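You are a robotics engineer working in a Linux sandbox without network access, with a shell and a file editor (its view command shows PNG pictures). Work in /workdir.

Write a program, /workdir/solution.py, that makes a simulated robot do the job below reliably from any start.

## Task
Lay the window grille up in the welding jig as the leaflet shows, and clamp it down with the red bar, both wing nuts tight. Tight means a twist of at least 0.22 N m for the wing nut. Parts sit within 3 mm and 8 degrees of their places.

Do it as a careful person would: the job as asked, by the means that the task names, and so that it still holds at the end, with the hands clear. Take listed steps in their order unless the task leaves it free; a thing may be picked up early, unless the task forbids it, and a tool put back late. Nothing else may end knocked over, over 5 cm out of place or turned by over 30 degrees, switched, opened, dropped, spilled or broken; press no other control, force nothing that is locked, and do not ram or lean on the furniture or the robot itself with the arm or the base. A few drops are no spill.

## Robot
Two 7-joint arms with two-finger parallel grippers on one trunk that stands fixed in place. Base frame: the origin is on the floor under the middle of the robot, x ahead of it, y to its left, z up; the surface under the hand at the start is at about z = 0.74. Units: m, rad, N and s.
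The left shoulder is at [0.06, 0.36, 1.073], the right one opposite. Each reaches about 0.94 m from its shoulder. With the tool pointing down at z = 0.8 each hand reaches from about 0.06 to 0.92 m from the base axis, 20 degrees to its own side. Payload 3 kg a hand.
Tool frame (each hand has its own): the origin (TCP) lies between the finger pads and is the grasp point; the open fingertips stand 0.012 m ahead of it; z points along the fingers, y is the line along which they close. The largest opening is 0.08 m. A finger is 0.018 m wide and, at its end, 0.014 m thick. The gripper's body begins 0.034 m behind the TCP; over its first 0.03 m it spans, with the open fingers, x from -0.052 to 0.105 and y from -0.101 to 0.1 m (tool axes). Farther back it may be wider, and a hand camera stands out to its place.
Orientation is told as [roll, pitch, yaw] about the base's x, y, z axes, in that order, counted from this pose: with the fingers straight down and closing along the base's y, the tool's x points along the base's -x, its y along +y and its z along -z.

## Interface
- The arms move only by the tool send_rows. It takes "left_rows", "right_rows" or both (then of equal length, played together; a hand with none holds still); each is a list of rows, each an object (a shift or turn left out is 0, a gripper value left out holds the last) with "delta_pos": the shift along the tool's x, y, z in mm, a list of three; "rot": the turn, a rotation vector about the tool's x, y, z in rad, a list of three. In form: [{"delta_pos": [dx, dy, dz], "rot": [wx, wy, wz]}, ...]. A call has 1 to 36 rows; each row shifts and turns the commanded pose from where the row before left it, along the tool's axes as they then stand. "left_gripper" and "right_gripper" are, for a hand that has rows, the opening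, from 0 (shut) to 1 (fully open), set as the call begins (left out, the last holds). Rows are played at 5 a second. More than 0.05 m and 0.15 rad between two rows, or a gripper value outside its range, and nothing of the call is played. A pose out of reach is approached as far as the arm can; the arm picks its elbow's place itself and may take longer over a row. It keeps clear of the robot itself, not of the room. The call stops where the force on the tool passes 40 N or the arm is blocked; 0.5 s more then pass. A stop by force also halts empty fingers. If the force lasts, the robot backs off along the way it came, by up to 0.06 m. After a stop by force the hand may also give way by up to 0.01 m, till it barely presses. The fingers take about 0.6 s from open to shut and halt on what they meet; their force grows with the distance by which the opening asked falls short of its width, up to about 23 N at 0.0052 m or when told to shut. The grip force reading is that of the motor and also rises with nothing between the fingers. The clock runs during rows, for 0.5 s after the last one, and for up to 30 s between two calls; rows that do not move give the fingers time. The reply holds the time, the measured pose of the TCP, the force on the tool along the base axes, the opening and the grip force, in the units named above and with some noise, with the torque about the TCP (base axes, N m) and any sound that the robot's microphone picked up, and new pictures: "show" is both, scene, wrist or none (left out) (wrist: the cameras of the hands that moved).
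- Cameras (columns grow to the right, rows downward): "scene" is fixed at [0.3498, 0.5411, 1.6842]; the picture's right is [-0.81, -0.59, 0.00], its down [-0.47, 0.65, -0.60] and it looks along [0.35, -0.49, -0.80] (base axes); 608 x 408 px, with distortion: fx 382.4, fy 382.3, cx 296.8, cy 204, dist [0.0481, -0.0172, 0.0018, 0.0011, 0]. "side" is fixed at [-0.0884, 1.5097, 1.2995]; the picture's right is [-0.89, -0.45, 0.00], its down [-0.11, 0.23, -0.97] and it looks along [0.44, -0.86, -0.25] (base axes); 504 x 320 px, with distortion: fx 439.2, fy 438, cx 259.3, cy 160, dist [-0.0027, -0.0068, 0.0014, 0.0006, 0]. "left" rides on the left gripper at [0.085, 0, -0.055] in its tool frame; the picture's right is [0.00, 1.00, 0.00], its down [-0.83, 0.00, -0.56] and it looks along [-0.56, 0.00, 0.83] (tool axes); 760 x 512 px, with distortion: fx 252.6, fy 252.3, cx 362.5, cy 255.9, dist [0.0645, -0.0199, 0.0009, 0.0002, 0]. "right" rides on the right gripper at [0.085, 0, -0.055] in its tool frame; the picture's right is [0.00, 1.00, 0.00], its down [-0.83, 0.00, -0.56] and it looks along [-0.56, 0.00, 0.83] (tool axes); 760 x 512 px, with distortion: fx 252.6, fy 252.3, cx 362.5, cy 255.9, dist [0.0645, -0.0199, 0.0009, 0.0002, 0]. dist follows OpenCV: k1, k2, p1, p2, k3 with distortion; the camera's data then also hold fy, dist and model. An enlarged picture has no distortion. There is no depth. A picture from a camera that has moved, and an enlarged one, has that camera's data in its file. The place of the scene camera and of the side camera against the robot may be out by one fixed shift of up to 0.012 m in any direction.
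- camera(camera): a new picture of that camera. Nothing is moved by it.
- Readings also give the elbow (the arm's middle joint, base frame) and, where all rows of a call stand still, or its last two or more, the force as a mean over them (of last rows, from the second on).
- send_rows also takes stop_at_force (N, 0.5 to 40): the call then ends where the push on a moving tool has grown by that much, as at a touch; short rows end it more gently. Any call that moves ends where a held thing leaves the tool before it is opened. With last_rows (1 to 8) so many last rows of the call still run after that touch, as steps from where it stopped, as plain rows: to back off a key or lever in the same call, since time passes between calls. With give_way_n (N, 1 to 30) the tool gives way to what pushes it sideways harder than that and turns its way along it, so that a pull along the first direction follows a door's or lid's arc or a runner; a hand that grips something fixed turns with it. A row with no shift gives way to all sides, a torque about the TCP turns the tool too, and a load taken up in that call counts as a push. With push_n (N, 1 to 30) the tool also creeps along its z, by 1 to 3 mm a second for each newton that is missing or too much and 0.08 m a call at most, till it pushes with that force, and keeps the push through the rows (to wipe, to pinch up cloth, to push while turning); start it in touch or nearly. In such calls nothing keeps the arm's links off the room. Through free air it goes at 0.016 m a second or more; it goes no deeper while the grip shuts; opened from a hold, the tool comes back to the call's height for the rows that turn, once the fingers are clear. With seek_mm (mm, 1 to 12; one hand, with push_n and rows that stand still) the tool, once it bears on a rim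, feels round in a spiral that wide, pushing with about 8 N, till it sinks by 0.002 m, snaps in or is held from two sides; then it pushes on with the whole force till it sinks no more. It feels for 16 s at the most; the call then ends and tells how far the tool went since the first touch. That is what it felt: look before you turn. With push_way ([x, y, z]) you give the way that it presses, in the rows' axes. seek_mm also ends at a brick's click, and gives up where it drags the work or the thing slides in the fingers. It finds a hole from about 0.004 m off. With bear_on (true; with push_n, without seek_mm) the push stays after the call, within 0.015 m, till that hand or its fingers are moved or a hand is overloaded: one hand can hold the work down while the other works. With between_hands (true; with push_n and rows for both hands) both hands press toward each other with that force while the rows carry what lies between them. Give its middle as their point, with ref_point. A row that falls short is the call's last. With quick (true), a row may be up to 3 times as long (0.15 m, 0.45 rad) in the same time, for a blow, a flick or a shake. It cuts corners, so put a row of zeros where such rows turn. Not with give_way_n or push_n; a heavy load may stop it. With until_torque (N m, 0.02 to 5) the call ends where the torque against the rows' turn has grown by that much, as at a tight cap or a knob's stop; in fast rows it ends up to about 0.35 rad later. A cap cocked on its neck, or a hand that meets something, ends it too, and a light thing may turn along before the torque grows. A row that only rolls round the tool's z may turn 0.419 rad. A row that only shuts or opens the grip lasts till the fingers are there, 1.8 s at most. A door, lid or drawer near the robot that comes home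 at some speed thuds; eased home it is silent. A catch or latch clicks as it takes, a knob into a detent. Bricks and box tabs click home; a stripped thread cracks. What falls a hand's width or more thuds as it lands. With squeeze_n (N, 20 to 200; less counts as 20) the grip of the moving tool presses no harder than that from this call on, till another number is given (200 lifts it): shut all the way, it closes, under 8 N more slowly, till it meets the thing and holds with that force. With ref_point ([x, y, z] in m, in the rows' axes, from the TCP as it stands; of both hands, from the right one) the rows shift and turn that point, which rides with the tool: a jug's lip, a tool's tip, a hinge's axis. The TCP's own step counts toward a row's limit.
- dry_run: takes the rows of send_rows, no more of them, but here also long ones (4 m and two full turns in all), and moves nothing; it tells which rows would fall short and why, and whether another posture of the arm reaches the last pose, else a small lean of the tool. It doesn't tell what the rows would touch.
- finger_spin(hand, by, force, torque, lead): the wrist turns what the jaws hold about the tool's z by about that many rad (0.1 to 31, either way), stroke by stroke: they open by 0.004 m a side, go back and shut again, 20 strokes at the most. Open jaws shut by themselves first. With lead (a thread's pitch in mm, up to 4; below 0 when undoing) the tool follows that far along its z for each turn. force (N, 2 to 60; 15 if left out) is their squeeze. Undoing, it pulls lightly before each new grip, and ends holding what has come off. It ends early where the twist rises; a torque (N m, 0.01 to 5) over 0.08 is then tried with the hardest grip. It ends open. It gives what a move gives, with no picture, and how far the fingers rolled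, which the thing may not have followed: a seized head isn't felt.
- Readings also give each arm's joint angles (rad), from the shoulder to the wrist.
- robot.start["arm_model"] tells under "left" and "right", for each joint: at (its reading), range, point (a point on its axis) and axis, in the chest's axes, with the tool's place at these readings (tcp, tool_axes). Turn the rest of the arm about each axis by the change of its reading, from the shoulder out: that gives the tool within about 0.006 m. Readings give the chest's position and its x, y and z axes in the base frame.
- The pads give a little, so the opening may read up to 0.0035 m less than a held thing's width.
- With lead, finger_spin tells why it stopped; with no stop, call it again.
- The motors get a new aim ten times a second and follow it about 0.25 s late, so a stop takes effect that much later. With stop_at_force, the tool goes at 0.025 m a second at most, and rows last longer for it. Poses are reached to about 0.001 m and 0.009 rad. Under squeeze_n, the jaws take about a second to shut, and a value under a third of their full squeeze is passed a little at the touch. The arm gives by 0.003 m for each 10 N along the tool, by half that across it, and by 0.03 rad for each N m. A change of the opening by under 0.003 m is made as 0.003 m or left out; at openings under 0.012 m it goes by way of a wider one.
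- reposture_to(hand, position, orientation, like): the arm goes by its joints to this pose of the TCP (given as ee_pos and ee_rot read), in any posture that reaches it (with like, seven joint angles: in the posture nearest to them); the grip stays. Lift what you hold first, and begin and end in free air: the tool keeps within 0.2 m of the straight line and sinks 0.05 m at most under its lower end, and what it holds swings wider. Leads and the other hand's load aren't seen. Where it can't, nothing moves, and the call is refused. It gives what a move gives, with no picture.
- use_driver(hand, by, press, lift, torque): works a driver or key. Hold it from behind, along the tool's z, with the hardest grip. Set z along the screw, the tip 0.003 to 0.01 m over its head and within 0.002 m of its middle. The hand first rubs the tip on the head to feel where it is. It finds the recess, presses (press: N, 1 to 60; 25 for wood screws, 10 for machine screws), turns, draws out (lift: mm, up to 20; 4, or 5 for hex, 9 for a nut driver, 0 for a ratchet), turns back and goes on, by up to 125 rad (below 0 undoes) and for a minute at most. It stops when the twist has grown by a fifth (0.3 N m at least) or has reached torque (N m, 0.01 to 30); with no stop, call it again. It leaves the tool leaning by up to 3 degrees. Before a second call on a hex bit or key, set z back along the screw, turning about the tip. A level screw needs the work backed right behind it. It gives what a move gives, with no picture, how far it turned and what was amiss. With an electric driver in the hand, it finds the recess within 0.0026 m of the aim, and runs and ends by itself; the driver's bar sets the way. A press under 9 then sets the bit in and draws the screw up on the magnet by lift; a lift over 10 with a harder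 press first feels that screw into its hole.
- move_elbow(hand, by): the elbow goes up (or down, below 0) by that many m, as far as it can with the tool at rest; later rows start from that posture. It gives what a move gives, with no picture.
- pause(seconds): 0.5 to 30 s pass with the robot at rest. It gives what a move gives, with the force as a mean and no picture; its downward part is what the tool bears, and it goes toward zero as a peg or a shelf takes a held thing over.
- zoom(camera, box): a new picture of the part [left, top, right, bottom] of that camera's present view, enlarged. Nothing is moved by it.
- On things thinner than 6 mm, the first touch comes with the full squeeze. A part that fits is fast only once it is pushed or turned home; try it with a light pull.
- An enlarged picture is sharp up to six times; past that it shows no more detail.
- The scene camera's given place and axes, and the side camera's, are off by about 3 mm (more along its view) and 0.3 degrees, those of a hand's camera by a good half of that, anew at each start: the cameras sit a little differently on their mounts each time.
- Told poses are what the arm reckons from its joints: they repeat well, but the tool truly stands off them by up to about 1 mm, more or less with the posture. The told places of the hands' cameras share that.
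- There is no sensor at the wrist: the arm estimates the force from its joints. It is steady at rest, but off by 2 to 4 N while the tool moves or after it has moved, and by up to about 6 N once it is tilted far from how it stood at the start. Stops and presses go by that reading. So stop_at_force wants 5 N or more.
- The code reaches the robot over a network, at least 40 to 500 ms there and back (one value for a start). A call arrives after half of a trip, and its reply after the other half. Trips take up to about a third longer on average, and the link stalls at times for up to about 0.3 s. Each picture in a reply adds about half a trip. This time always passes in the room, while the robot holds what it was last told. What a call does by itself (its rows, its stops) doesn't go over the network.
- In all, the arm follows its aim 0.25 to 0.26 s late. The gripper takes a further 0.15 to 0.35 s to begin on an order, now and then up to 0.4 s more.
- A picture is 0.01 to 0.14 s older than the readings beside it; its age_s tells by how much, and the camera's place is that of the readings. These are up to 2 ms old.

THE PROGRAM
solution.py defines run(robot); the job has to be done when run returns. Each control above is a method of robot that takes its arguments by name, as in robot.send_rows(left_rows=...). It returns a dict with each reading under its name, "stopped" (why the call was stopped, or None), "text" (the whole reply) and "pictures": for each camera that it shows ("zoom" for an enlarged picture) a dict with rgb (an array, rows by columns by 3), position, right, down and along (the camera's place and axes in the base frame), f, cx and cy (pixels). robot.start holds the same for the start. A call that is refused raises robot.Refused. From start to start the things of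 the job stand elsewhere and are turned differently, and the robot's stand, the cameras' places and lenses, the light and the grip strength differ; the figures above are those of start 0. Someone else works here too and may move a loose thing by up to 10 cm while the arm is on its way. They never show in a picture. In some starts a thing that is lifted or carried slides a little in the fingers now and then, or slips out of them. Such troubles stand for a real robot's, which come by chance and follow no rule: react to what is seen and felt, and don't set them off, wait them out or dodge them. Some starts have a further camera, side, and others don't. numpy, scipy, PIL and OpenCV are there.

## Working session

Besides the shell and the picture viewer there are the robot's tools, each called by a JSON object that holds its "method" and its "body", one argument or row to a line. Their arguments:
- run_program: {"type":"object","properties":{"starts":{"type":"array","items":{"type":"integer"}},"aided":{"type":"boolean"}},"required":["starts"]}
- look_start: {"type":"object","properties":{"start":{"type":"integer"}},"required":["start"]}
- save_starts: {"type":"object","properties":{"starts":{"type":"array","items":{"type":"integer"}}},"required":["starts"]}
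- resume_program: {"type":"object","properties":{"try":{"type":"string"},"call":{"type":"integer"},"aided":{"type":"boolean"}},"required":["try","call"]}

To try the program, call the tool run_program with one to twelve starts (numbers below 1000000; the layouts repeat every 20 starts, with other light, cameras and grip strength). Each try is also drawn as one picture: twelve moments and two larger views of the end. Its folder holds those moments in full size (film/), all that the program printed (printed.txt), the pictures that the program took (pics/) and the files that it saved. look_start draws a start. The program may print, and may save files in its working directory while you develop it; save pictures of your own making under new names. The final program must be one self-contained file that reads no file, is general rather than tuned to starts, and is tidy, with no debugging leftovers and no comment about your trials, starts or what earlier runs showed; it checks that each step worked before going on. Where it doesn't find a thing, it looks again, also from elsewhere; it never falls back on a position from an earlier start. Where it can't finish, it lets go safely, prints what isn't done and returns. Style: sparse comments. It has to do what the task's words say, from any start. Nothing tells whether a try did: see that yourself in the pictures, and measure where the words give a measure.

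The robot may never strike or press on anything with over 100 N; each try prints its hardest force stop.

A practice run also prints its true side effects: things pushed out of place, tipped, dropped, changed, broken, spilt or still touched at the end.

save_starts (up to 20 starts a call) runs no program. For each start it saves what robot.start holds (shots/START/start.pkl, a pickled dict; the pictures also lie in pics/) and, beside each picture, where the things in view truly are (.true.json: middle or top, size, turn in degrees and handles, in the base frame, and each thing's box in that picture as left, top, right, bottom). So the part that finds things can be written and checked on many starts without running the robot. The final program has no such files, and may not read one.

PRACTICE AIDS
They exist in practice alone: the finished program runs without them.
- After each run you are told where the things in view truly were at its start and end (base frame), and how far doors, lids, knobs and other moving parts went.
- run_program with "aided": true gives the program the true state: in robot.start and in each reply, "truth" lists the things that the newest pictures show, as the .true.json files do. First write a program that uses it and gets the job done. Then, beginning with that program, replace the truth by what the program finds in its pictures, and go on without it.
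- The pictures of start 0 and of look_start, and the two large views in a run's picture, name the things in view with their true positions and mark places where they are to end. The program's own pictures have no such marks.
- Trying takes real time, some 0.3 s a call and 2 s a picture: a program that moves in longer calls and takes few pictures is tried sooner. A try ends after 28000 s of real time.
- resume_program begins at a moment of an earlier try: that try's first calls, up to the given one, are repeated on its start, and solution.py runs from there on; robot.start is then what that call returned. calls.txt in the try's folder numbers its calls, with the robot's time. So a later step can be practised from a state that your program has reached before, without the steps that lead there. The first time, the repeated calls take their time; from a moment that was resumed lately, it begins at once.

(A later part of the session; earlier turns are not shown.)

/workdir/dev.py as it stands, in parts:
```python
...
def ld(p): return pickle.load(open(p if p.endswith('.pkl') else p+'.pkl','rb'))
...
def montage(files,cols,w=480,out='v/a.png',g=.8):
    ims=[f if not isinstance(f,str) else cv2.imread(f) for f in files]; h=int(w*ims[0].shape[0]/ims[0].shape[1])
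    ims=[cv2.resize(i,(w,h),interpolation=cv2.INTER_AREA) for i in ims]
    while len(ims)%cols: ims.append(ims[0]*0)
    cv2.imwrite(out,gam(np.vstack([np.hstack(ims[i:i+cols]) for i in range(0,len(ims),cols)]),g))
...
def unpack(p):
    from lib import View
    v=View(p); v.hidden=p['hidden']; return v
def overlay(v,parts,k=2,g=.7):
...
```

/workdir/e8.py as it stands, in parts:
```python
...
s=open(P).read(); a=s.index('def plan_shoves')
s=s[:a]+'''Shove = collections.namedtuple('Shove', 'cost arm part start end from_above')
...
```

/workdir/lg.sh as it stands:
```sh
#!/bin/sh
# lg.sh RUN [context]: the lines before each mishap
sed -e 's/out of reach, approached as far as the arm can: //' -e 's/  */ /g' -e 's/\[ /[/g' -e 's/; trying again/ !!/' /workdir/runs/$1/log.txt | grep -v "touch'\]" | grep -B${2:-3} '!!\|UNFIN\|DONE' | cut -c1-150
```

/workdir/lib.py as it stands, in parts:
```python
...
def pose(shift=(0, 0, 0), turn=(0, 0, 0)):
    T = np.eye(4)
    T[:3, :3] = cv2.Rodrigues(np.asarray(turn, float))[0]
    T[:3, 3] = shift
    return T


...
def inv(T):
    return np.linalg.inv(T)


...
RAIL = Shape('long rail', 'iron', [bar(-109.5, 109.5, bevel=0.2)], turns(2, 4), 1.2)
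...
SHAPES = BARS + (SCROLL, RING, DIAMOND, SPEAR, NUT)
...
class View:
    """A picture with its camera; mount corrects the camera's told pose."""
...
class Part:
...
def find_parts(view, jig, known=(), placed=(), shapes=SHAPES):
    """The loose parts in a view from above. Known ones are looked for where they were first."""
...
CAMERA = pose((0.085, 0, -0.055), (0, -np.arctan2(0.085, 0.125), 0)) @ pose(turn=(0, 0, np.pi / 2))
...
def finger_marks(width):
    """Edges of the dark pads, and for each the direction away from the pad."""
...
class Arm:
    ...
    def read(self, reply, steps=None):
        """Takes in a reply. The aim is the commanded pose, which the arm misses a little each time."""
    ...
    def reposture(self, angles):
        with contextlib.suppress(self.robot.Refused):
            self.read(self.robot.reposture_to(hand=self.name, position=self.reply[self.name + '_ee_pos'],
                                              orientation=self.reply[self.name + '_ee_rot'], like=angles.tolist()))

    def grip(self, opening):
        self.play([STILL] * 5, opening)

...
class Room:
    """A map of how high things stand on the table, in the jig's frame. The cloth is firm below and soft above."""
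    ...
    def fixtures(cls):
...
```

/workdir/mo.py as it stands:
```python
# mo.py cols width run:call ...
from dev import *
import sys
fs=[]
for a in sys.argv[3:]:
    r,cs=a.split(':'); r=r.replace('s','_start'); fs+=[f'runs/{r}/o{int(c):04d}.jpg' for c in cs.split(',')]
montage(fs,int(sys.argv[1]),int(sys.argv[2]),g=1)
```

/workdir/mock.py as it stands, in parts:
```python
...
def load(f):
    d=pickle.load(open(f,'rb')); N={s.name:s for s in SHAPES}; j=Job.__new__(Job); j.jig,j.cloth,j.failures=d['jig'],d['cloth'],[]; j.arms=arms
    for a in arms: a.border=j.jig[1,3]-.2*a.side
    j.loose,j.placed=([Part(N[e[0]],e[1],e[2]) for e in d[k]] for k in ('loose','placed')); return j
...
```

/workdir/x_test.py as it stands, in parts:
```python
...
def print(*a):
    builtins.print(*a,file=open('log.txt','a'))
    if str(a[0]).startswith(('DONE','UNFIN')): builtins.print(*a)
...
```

View /workdir/v/a.png

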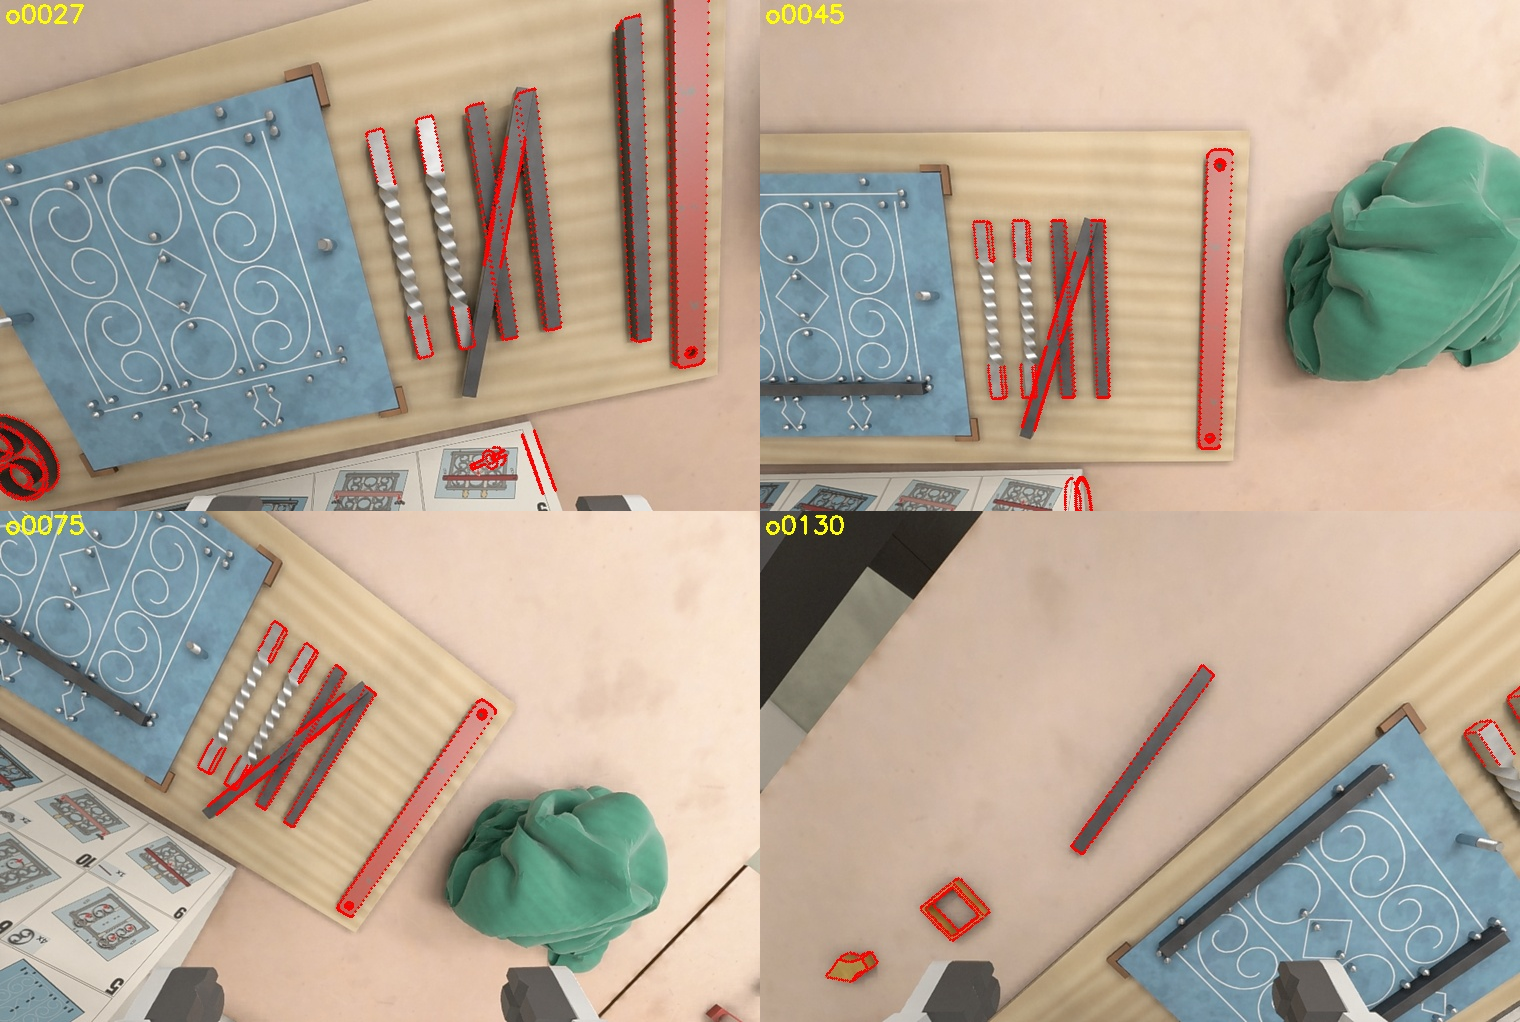

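```bash
cd /workdir
ls runs/030_start110/pics | tail -3; cat > t12.py <<'EOF'
from dev import *
from lib import *
import glob,json,resource
N={s.name:s for s in SHAPES}
f=sorted(glob.glob('runs/030_start110/pics/*_zoom.png'))[-1]; d=json.load(open(f[:-4]+'.json')); print({k:v for k,v in d.items()})
d['rgb']=cv2.imread(f)[:,:,::-1]; st=ld('runs/030_start110/state148'); m,fr,b=st['arms'][0]
v=View(d,m); v.pose=fr@v.pose
t0=time.time(); r=find_parts(v,st['jig'],[Part(N[e[0]],e[1],e[2]) for e in st['loose']],[Part(N[e[0]],e[1],e[2]) for e in st['placed']],[s for s in SHAPES if s is not RAIL])
print([(p.shape.name,round(p.score,2)) for p in r],time.time()-t0,resource.getrusage(0).ru_maxrss/1e3)
EOF
python t12.py 2>&1 | tail -4 | cut -c1-400; ./lg.sh 030_start103 3 | tail -32; ./lg.sh 030_start104 2 | tail -32
```

```text
182_zoom.png
186_zoom.json
186_zoom.png
{'position': [0.6586, 0.3553, 1.1752], 'right': [0.0094, 1.0, -0.0015], 'down': [0.9653, -0.0087, 0.2609], 'along': [0.2609, -0.0038, -0.9653], 'f': 417.4, 'cx': 382.4, 'cy': 406.8, 'age_s': 0.026}
[('clamp bar', np.float64(0.91)), ('twisted bar', np.float64(0.95)), ('twisted bar', np.float64(0.94)), ('plain bar', np.float64(0.71)), ('wing nut', np.float64(0.72))] 3.6149370670318604 1052.98
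 #393 observe cl91 ri70/t84 di82/t23 sp95 sp93/t22 wi92 wi82
the ring cannot be gripped !!
--
 #398 observe cl92 di82/t23 sp95 sp93/t22 wi92 wi82
 #401 observe cl92 di83/t23 sp98 sp90/t22 wi82 wi80
 #403 observe cl92 ri81/t80 di83/t23 sp94 sp90/t22 wi89 wi82
the ring cannot be gripped !!
--
 #408 observe cl90 di83/t23 sp94 sp90/t22 wi89 wi82
 #411 observe cl90 di81/t23 sp97 sp93/t23 wi83 wi82
 #413 observe cl90 ri84/t84 di81/t23 sp94 sp93/t23 wi91 wi83
the ring cannot be gripped !!
--
 #418 observe cl92 di81/t23 sp94 sp93/t23 wi91 wi83
 #421 observe cl92 di81/t23 sp97 sp90/t22 wi80 wi78
 #423 observe cl92 ri75/t80 di81/t23 sp94 sp90/t22 wi92 wi80
the ring cannot be gripped !!
--
 #437 observe cl88 ri61/t90 di95/t16 sp95 sp87/t16 wi92 wi81
 #437 pick l c4.2 at[274.9 21.4 766.3] t90 g0/0/56 o68 tcp0 p90 roll30 sl45 to [490.2 -3.1]
 #440 again 0.26 [-4.4 4.8 -2.1][-0.8 0.4 4.4] 
the ring is not where it was !!
--
 #444 observe cl91 di95/t16 sp95 sp87/t16 wi92 wi81
 #447 observe cl91 di81/t23 sp98 sp92/t18 wi82 wi79
 #449 observe cl91 ri71/t81 di81/t23 sp95 sp92/t18 wi89 wi82
the ring cannot be gripped !!
--
 #512 observe cl95 di99/t21 sp92 sp87/t11 wi87 wi78
 #514 observe cl95 di99/t21 sp92 sp87/t11 wi87 wi78
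 #516 observe cl95 di99/t21 sp92 sp87/t11 wi87 wi78
UNFINISHED 516 Unfinished('no ring was found') 
 #50 pick l c0.6 at[647.4 363.9 754.8] t0 g-18/90/12 o24 tcp9 p10 roll0 sl72 to [657.4 -28.9]
 #52 again 0.72 [-0.7 0.4 -0. ][0. -0. -0.] 
the plain bar is not where it was !!
--
 #122 pick l c0.8 at[665.8 -124. 754.5] t0 g0/0/16 o19 tcp8 p-0 roll0 sl73 to [699.6 5.6]
 #124 again 0.60 [1. 1. -0.4][-0. -0. 4.] 
the scroll is not where it was !!
--
 #127 pick r c0.8 at[811.8 -223.4 754.4] t0 g0/0/16 o19 tcp8 p0 roll0 sl59 to [699.6 5.6]
 #129 again 0.98 [-0.5 -0.3 0.4][0. -0. -0.1] 
the fingers met something beside the scroll !!
--
 #134 pick r c0.9 at[820.1 -363.5 752.4] t14 g0/0/16 o19 tcp8 p0 roll0 sl59 to [699.6 5.6]
 #136 again 0.99 [-0.2 0.2 0.6][-0.1 0.4 -0.4] 
the fingers met something beside the scroll !!
--
 #195 reposture [0.8 0.7 -0.2 1.4 0.2 0.8 -0.2]
 #197 again 0.96 [1.1 -0.5 -1.1][0.3 0.1 0.1] 
the fingers met something beside the scroll !!
--
 #339 pick r c0.0 at[522.6 -374.7 744. ] t0 g0/0/40 o52 tcp13 p0 roll0 sl133 to [657.4 -55.5]
 #342 again 0.36 [5.1 4.8 0. ][-0. -0. 7.1] 
the wing nut is not where it was !!
--
 #389 reposture [0.9 0.4 -0.2 1.8 0.1 1.3 -0.1]
 #391 again 0.97 [-0.6 0.1 0.7][-2.3 -1.6 0.2] 
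the wing nut needs another grip !!
--
 #477 ! ['stopped in row 6 (left hand): the torque grew by the amount asked']
 #480 track 0.94 [-0. -0.3 -2.8][0. -0. 35.8]
DONE 481 mishaps 7 elbow 0.126 cpu 100
```

```bash
cd /workdir && python -c "
import resource,lib; print(resource.getrusage(0).ru_maxrss/1e3); lib.Room.fixtures(); print(resource.getrusage(0).ru_maxrss/1e3)"; grep -B2 "40 N" runs/030_start10[34]/log.txt -h | sed -e 's/  */ /g' | cut -c1-130; grep -E "^(13[01]|13[78]|19[89]) " runs/030_start104/full.txt | sed -E 's/\] [0-9.]+ \[[^]]*\] \[[^]]*\]/]/' | cut -c1-170; ./lg.sh 030_start103 3 | head -30; python mo.py 3 520 030s104:52,124,129,136,197,342
```

```text
122.94
288.42
 #247 track 0.97 [-0.3 -0. 0.2][ 0. -0.2 0.1]
 #249 track 0.97 [ 0.1 -0. -0.1][0.1 0. 0.1]
 #252 ! ['stopped in row 2 (right hand): the force on the tool passed its limit at 40 N (the readings are from after the stop)']
130 send_rows r 312.9 [0.8164, -0.2161, 0.7841] [0.0, 0.004, 0.988] [0.1, -2.0, 1.3] [0.19, 0.14, -0.04] None
131 send_rows r 315.0 [0.8178, -0.2149, 0.7734] [-0.002, -0.002, 0.988] [0.2, -2.2, -0.5] [0.23, 0.12, -0.02] stopped in row 6 (right hand): the force on the tool changed
137 send_rows r 332.2 [0.8213, -0.3732, 0.7799] [0.101, 0.211, -1.14] [-1.5, -1.7, -0.1] [0.14, -0.13, 0.11] None
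138 send_rows r 334.5 [0.8226, -0.3726, 0.7706] [0.101, 0.211, -1.14] [-0.2, -0.9, -0.2] [0.23, 0.12, -0.01] stopped in row 6 (right hand): the force on the tool changed 
198 send_rows r 464.4 [0.8226, -0.3734, 0.7808] [-0.098, -0.216, 1.991] [0.3, -0.4, 0.0] [0.06, 0.04, 0.07] None
199 send_rows r 466.5 [0.8241, -0.3732, 0.7707] [-0.098, -0.218, 1.991] [0.7, -1.8, -0.2] [0.22, 0.4, -0.13] stopped in row 6 (right hand): the force on the tool changed 
 #36 track 0.51 [1.9 6.3 -1.3][2.7 12.5 0.9]
 #36 track 0.63 [-1.2 7. -2.7][2.4 50.2 0.7]
 #36 inspect 14.1 0.72 [2.5 13.2 0. ][0. -0. -1.1] 
the long rail does not sit in its place !!
--
 #106 again 0.94 [-0.1 0.4 0.4][-0. -0. -0.1] 
 #109 grip 11.6
 #111 ! ['stopped in row 12 (left hand): the force on the tool passed its limit at 43 N (the readings are from after the stop)']
the left arm was stopped on its way !!
 #112 ! ['stopped in row 8 (left hand): the held thing left the tool']
the twisted bar slipped out of the fingers !!
--
 #163 again 0.98 [-0.5 0.9 0.2][-0. 0. -0.1] 
 #166 grip 15.5
 #168 ! ['stopped in row 4 (right hand): the held thing left the tool']
the scroll slipped out of the fingers !!
--
 #284 again 0.90 [0.5 3.1 0.7][1.3 0.7 -3.1] 
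 #287 grip 53.8
 #289 ! ['stopped in row 22 (right hand): the held thing left the tool']
the ring slipped out of the fingers !!
--
 #303 observe cl89 ri64/t90 di89/t16 sp95 sp90/t22 wi89 wi83
 #303 pick l c2.6 at[279.3 20.1 766.4] t90 g0/0/56 o68 tcp0 p-90 roll150 sl45 to [490.2 -3.1]
 #306 again 0.27 [-5.2 3.4 -2. ][-0.6 -0.1 4.7] 
the ring is not where it was !!
--
 #310 observe cl90 di89/t16 sp95 sp90/t22 wi89 wi83
 #313 observe cl90 di93/t16 sp98 sp90/t22 wi81 wi79
 #315 observe cl90 ri91/t79 di93/t16 sp94 sp90/t22 wi90 wi81
```

View /workdir/v/a.png

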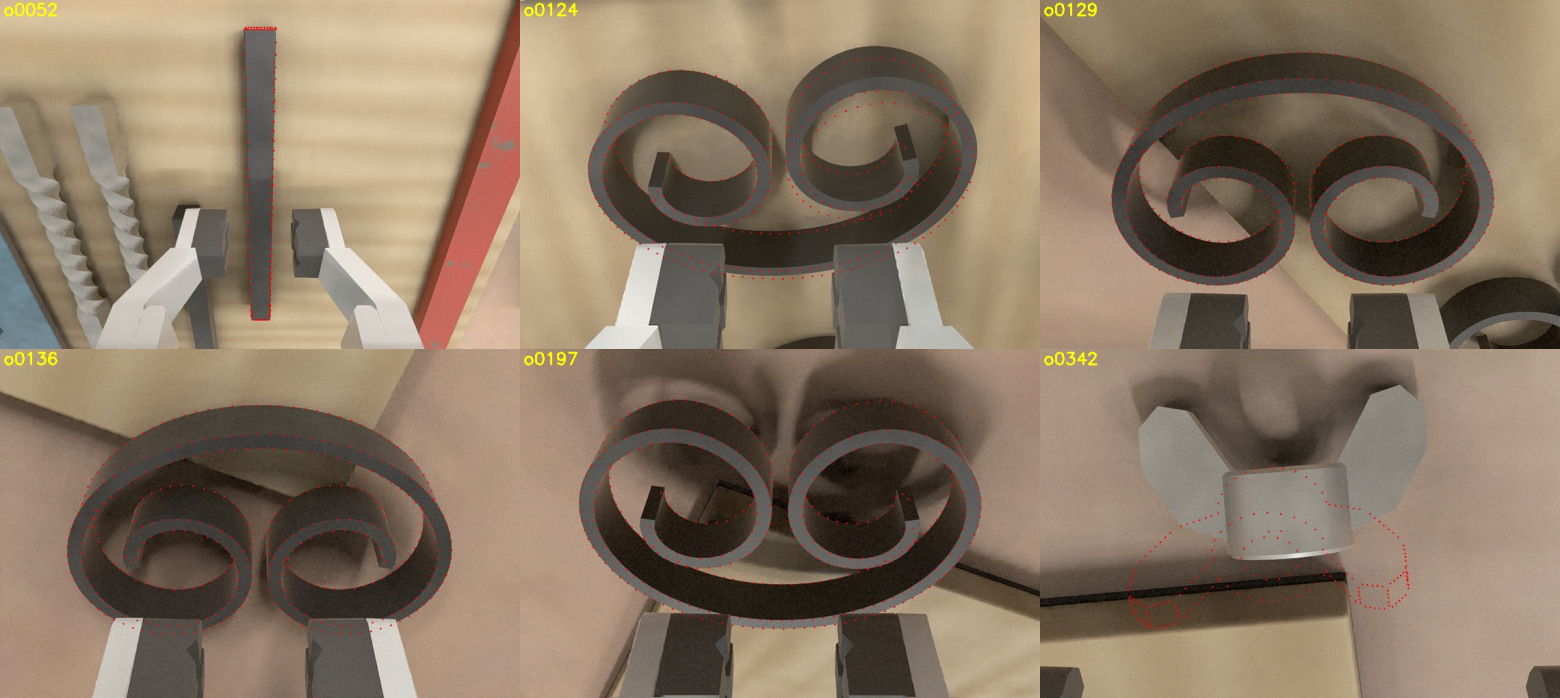

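```bash
cd /workdir && grep -E "^1(09|1[012]) " runs/030_start103/full.txt | sed -E 's/\] ([0-9.]+) \[[^]]*\] \[[^]]*\]/] \1/' | cut -c1-140; grep "#10[0-9] pick" runs/030_start103/log.txt;  grep -E "^25[0-3] " runs/030_start104/full.txt | sed -E 's/\] ([0-9.]+) \[[^]]*\] \[[^]]*\]/] \1/' | cut -c1-140; grep "#2[34][0-9] pick\|#25. lower" runs/030_start104/log.txt; cat > t13.py <<'EOF'
from dev import *
from lib import *
import glob,json
np.set_printoptions(precision=1,suppress=True,linewidth=200)
ims=[]
for r in sorted(glob.glob('runs/030*')):
    st=ld(sorted(glob.glob(r+'/state*.pkl'))[0]); full={int(l.split()[0]):l for l in open(r+'/full.txt')}; txt=open(r+'/log.txt').read()
    import re
    out={'l':[],'r':[]}
    for m in re.finditer(r'pick (.) .* g0/(0/16|0/40|\d+/56|\d+/39) .*\n(?:.*reposture.*\n)?.*again.*\n.*grip.*\n(?:.*(?:register|reposture).*\n)*\s*#(\d+) track',txt):
        p=ld(f'{r}/o{int(m[3]):04d}'); v=unpack(p); mount=st['arms'][m[1]=='r'][0]; tool=v.pose@inv(CAMERA@mount)
        out[m[1]].append((inv(tool)@p['found'])[1,3]*1e3)
    print(r[-3:],{k:np.array(x) for k,x in out.items()},[a[0][:3,3]*1e3 for a in st['arms']])
st=ld('runs/030_start104/state17'); mount=st['arms'][1][0]
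for n in (129,197):
    p=ld(f'runs/030_start104/o{n:04d}'); v=unpack(p); tool=v.pose@inv(CAMERA@mount)
    w=float(re.findall(r'\] ([0-9.]+) \[',[l for l in open('runs/030_start104/full.txt') if l.startswith(f'{n-1} ')][0])[0]); print(w)
    ims.append(overlay(v,[(finger_marks(w)[0],tool)],2)[620:])
montage(ims,1,1100,g=1)
EOF
python t13.py | sed 's/array//g'
```

```text
109 send_rows l 268.4 [0.7601, 0.1591, 0.7629] [-0.001, -0.003, -0.099] [0.2, 0.6, 0.9] [-0.02, -0.1, -0.07] 0.0116 None
110 send_rows l 270.3 [0.7606, 0.1599, 0.7771] [-0.001, -0.003, -0.099] [0.8, 0.8, -0.4] [-0.09, 0.18, -0.03] 0.0116 None
111 send_rows l 274.7 [0.6555, 0.08, 0.7838] [0.021, 0.023, 0.044] [-5.6, 14.2, -1.6] [-0.14, 0.02, 0.81] 0.0248 stopped in row 12 (left han
112 send_rows l 277.3 [0.5909, 0.0517, 0.8151] [0.007, 0.014, -0.539] [0.8, 0.4, -0.1] [0.08, 0.05, 0.0] 0.0 stopped in row 8 (left hand): t
  #104 pick l c0.1 at[761.7 159.7 754.8] t0 g0/90/12 o20 tcp8 p-0 roll0 sl30 to [707.6 -58.1]
250 send_rows r 581.7 [0.6028, 0.0757, 0.7906] [0.0, 0.002, -0.002] [-1.3, -0.8, 0.5] [0.08, 0.1, 0.13] 0.0551 None
251 send_rows r 584.3 [0.6023, 0.0755, 0.7804] [0.0, 0.002, -0.002] [-0.4, 0.0, -1.0] [0.08, 0.08, 0.1] 0.0551 None
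252 send_rows r 585.4 [0.6021, 0.0753, 0.7805] [-0.002, 0.002, -0.002] [-0.9, -3.2, 1.4] [0.34, 0.14, 0.26] 0.0551 stopped in row 2 (right h
253 send_rows r 586.8 [0.6022, 0.0755, 0.7804] [0.0, 0.002, -0.002] [0.0, -1.2, -1.0] [0.14, 0.11, 0.15] 0.0551 None
  #239 pick r c1.3 at[ 673.6 -221.3  754.4] t0 g0/120/56 o68 tcp12 p0 roll0 sl106 to [601.2  74.7]
  #253 lower True [-0.3 -0.1  0.3][-0.  -0.1 -0. ] F[ 0.  -1.2 -1. ] w55.1 partz 12.0
103 {'l': ([0.]), 'r': ([ 0.1,  0.1, -0. ])} [([ 0.8,  0.2, -1.5]), ([ 2. ,  0.2, -0.4])]
104 {'l': ([0.1, 0. ]), 'r': ([-0.1,  0. , -0. , -0.1])} [([ 0.4, -0.2, -1. ]), ([-0.1,  1.7,  3.7])]
105 {'l': ([0.1]), 'r': ([-0.2, -0.1, -0.1, -0.1, -0. , -0.1, -0.1])} [([-0.3,  0.4,  4.5]), ([-0.9,  0.8, -0.7])]
108 {'l': ([], dtype=float64), 'r': ([-0.1, -0.1, -0.1, -0.1,  0. , -0. , -0.1, -0.1])} [([-0.8, -0.9,  2. ]), ([-0.6, -0.3,  2.7])]
110 {'l': ([], dtype=float64), 'r': ([], dtype=float64)} [([1.4, 0.3, 0.8]), ([ 0.6, -1. ,  2.5])]
111 {'l': ([], dtype=float64), 'r': ([ 0. ,  0. ,  0.1,  0. ,  0. ,  0. ,  0.1, -0. ])} [([ 0.8,  0.3, -0.7]), ([ 2.2,  0.2, -2.1])]
0.0186
0.0186
```

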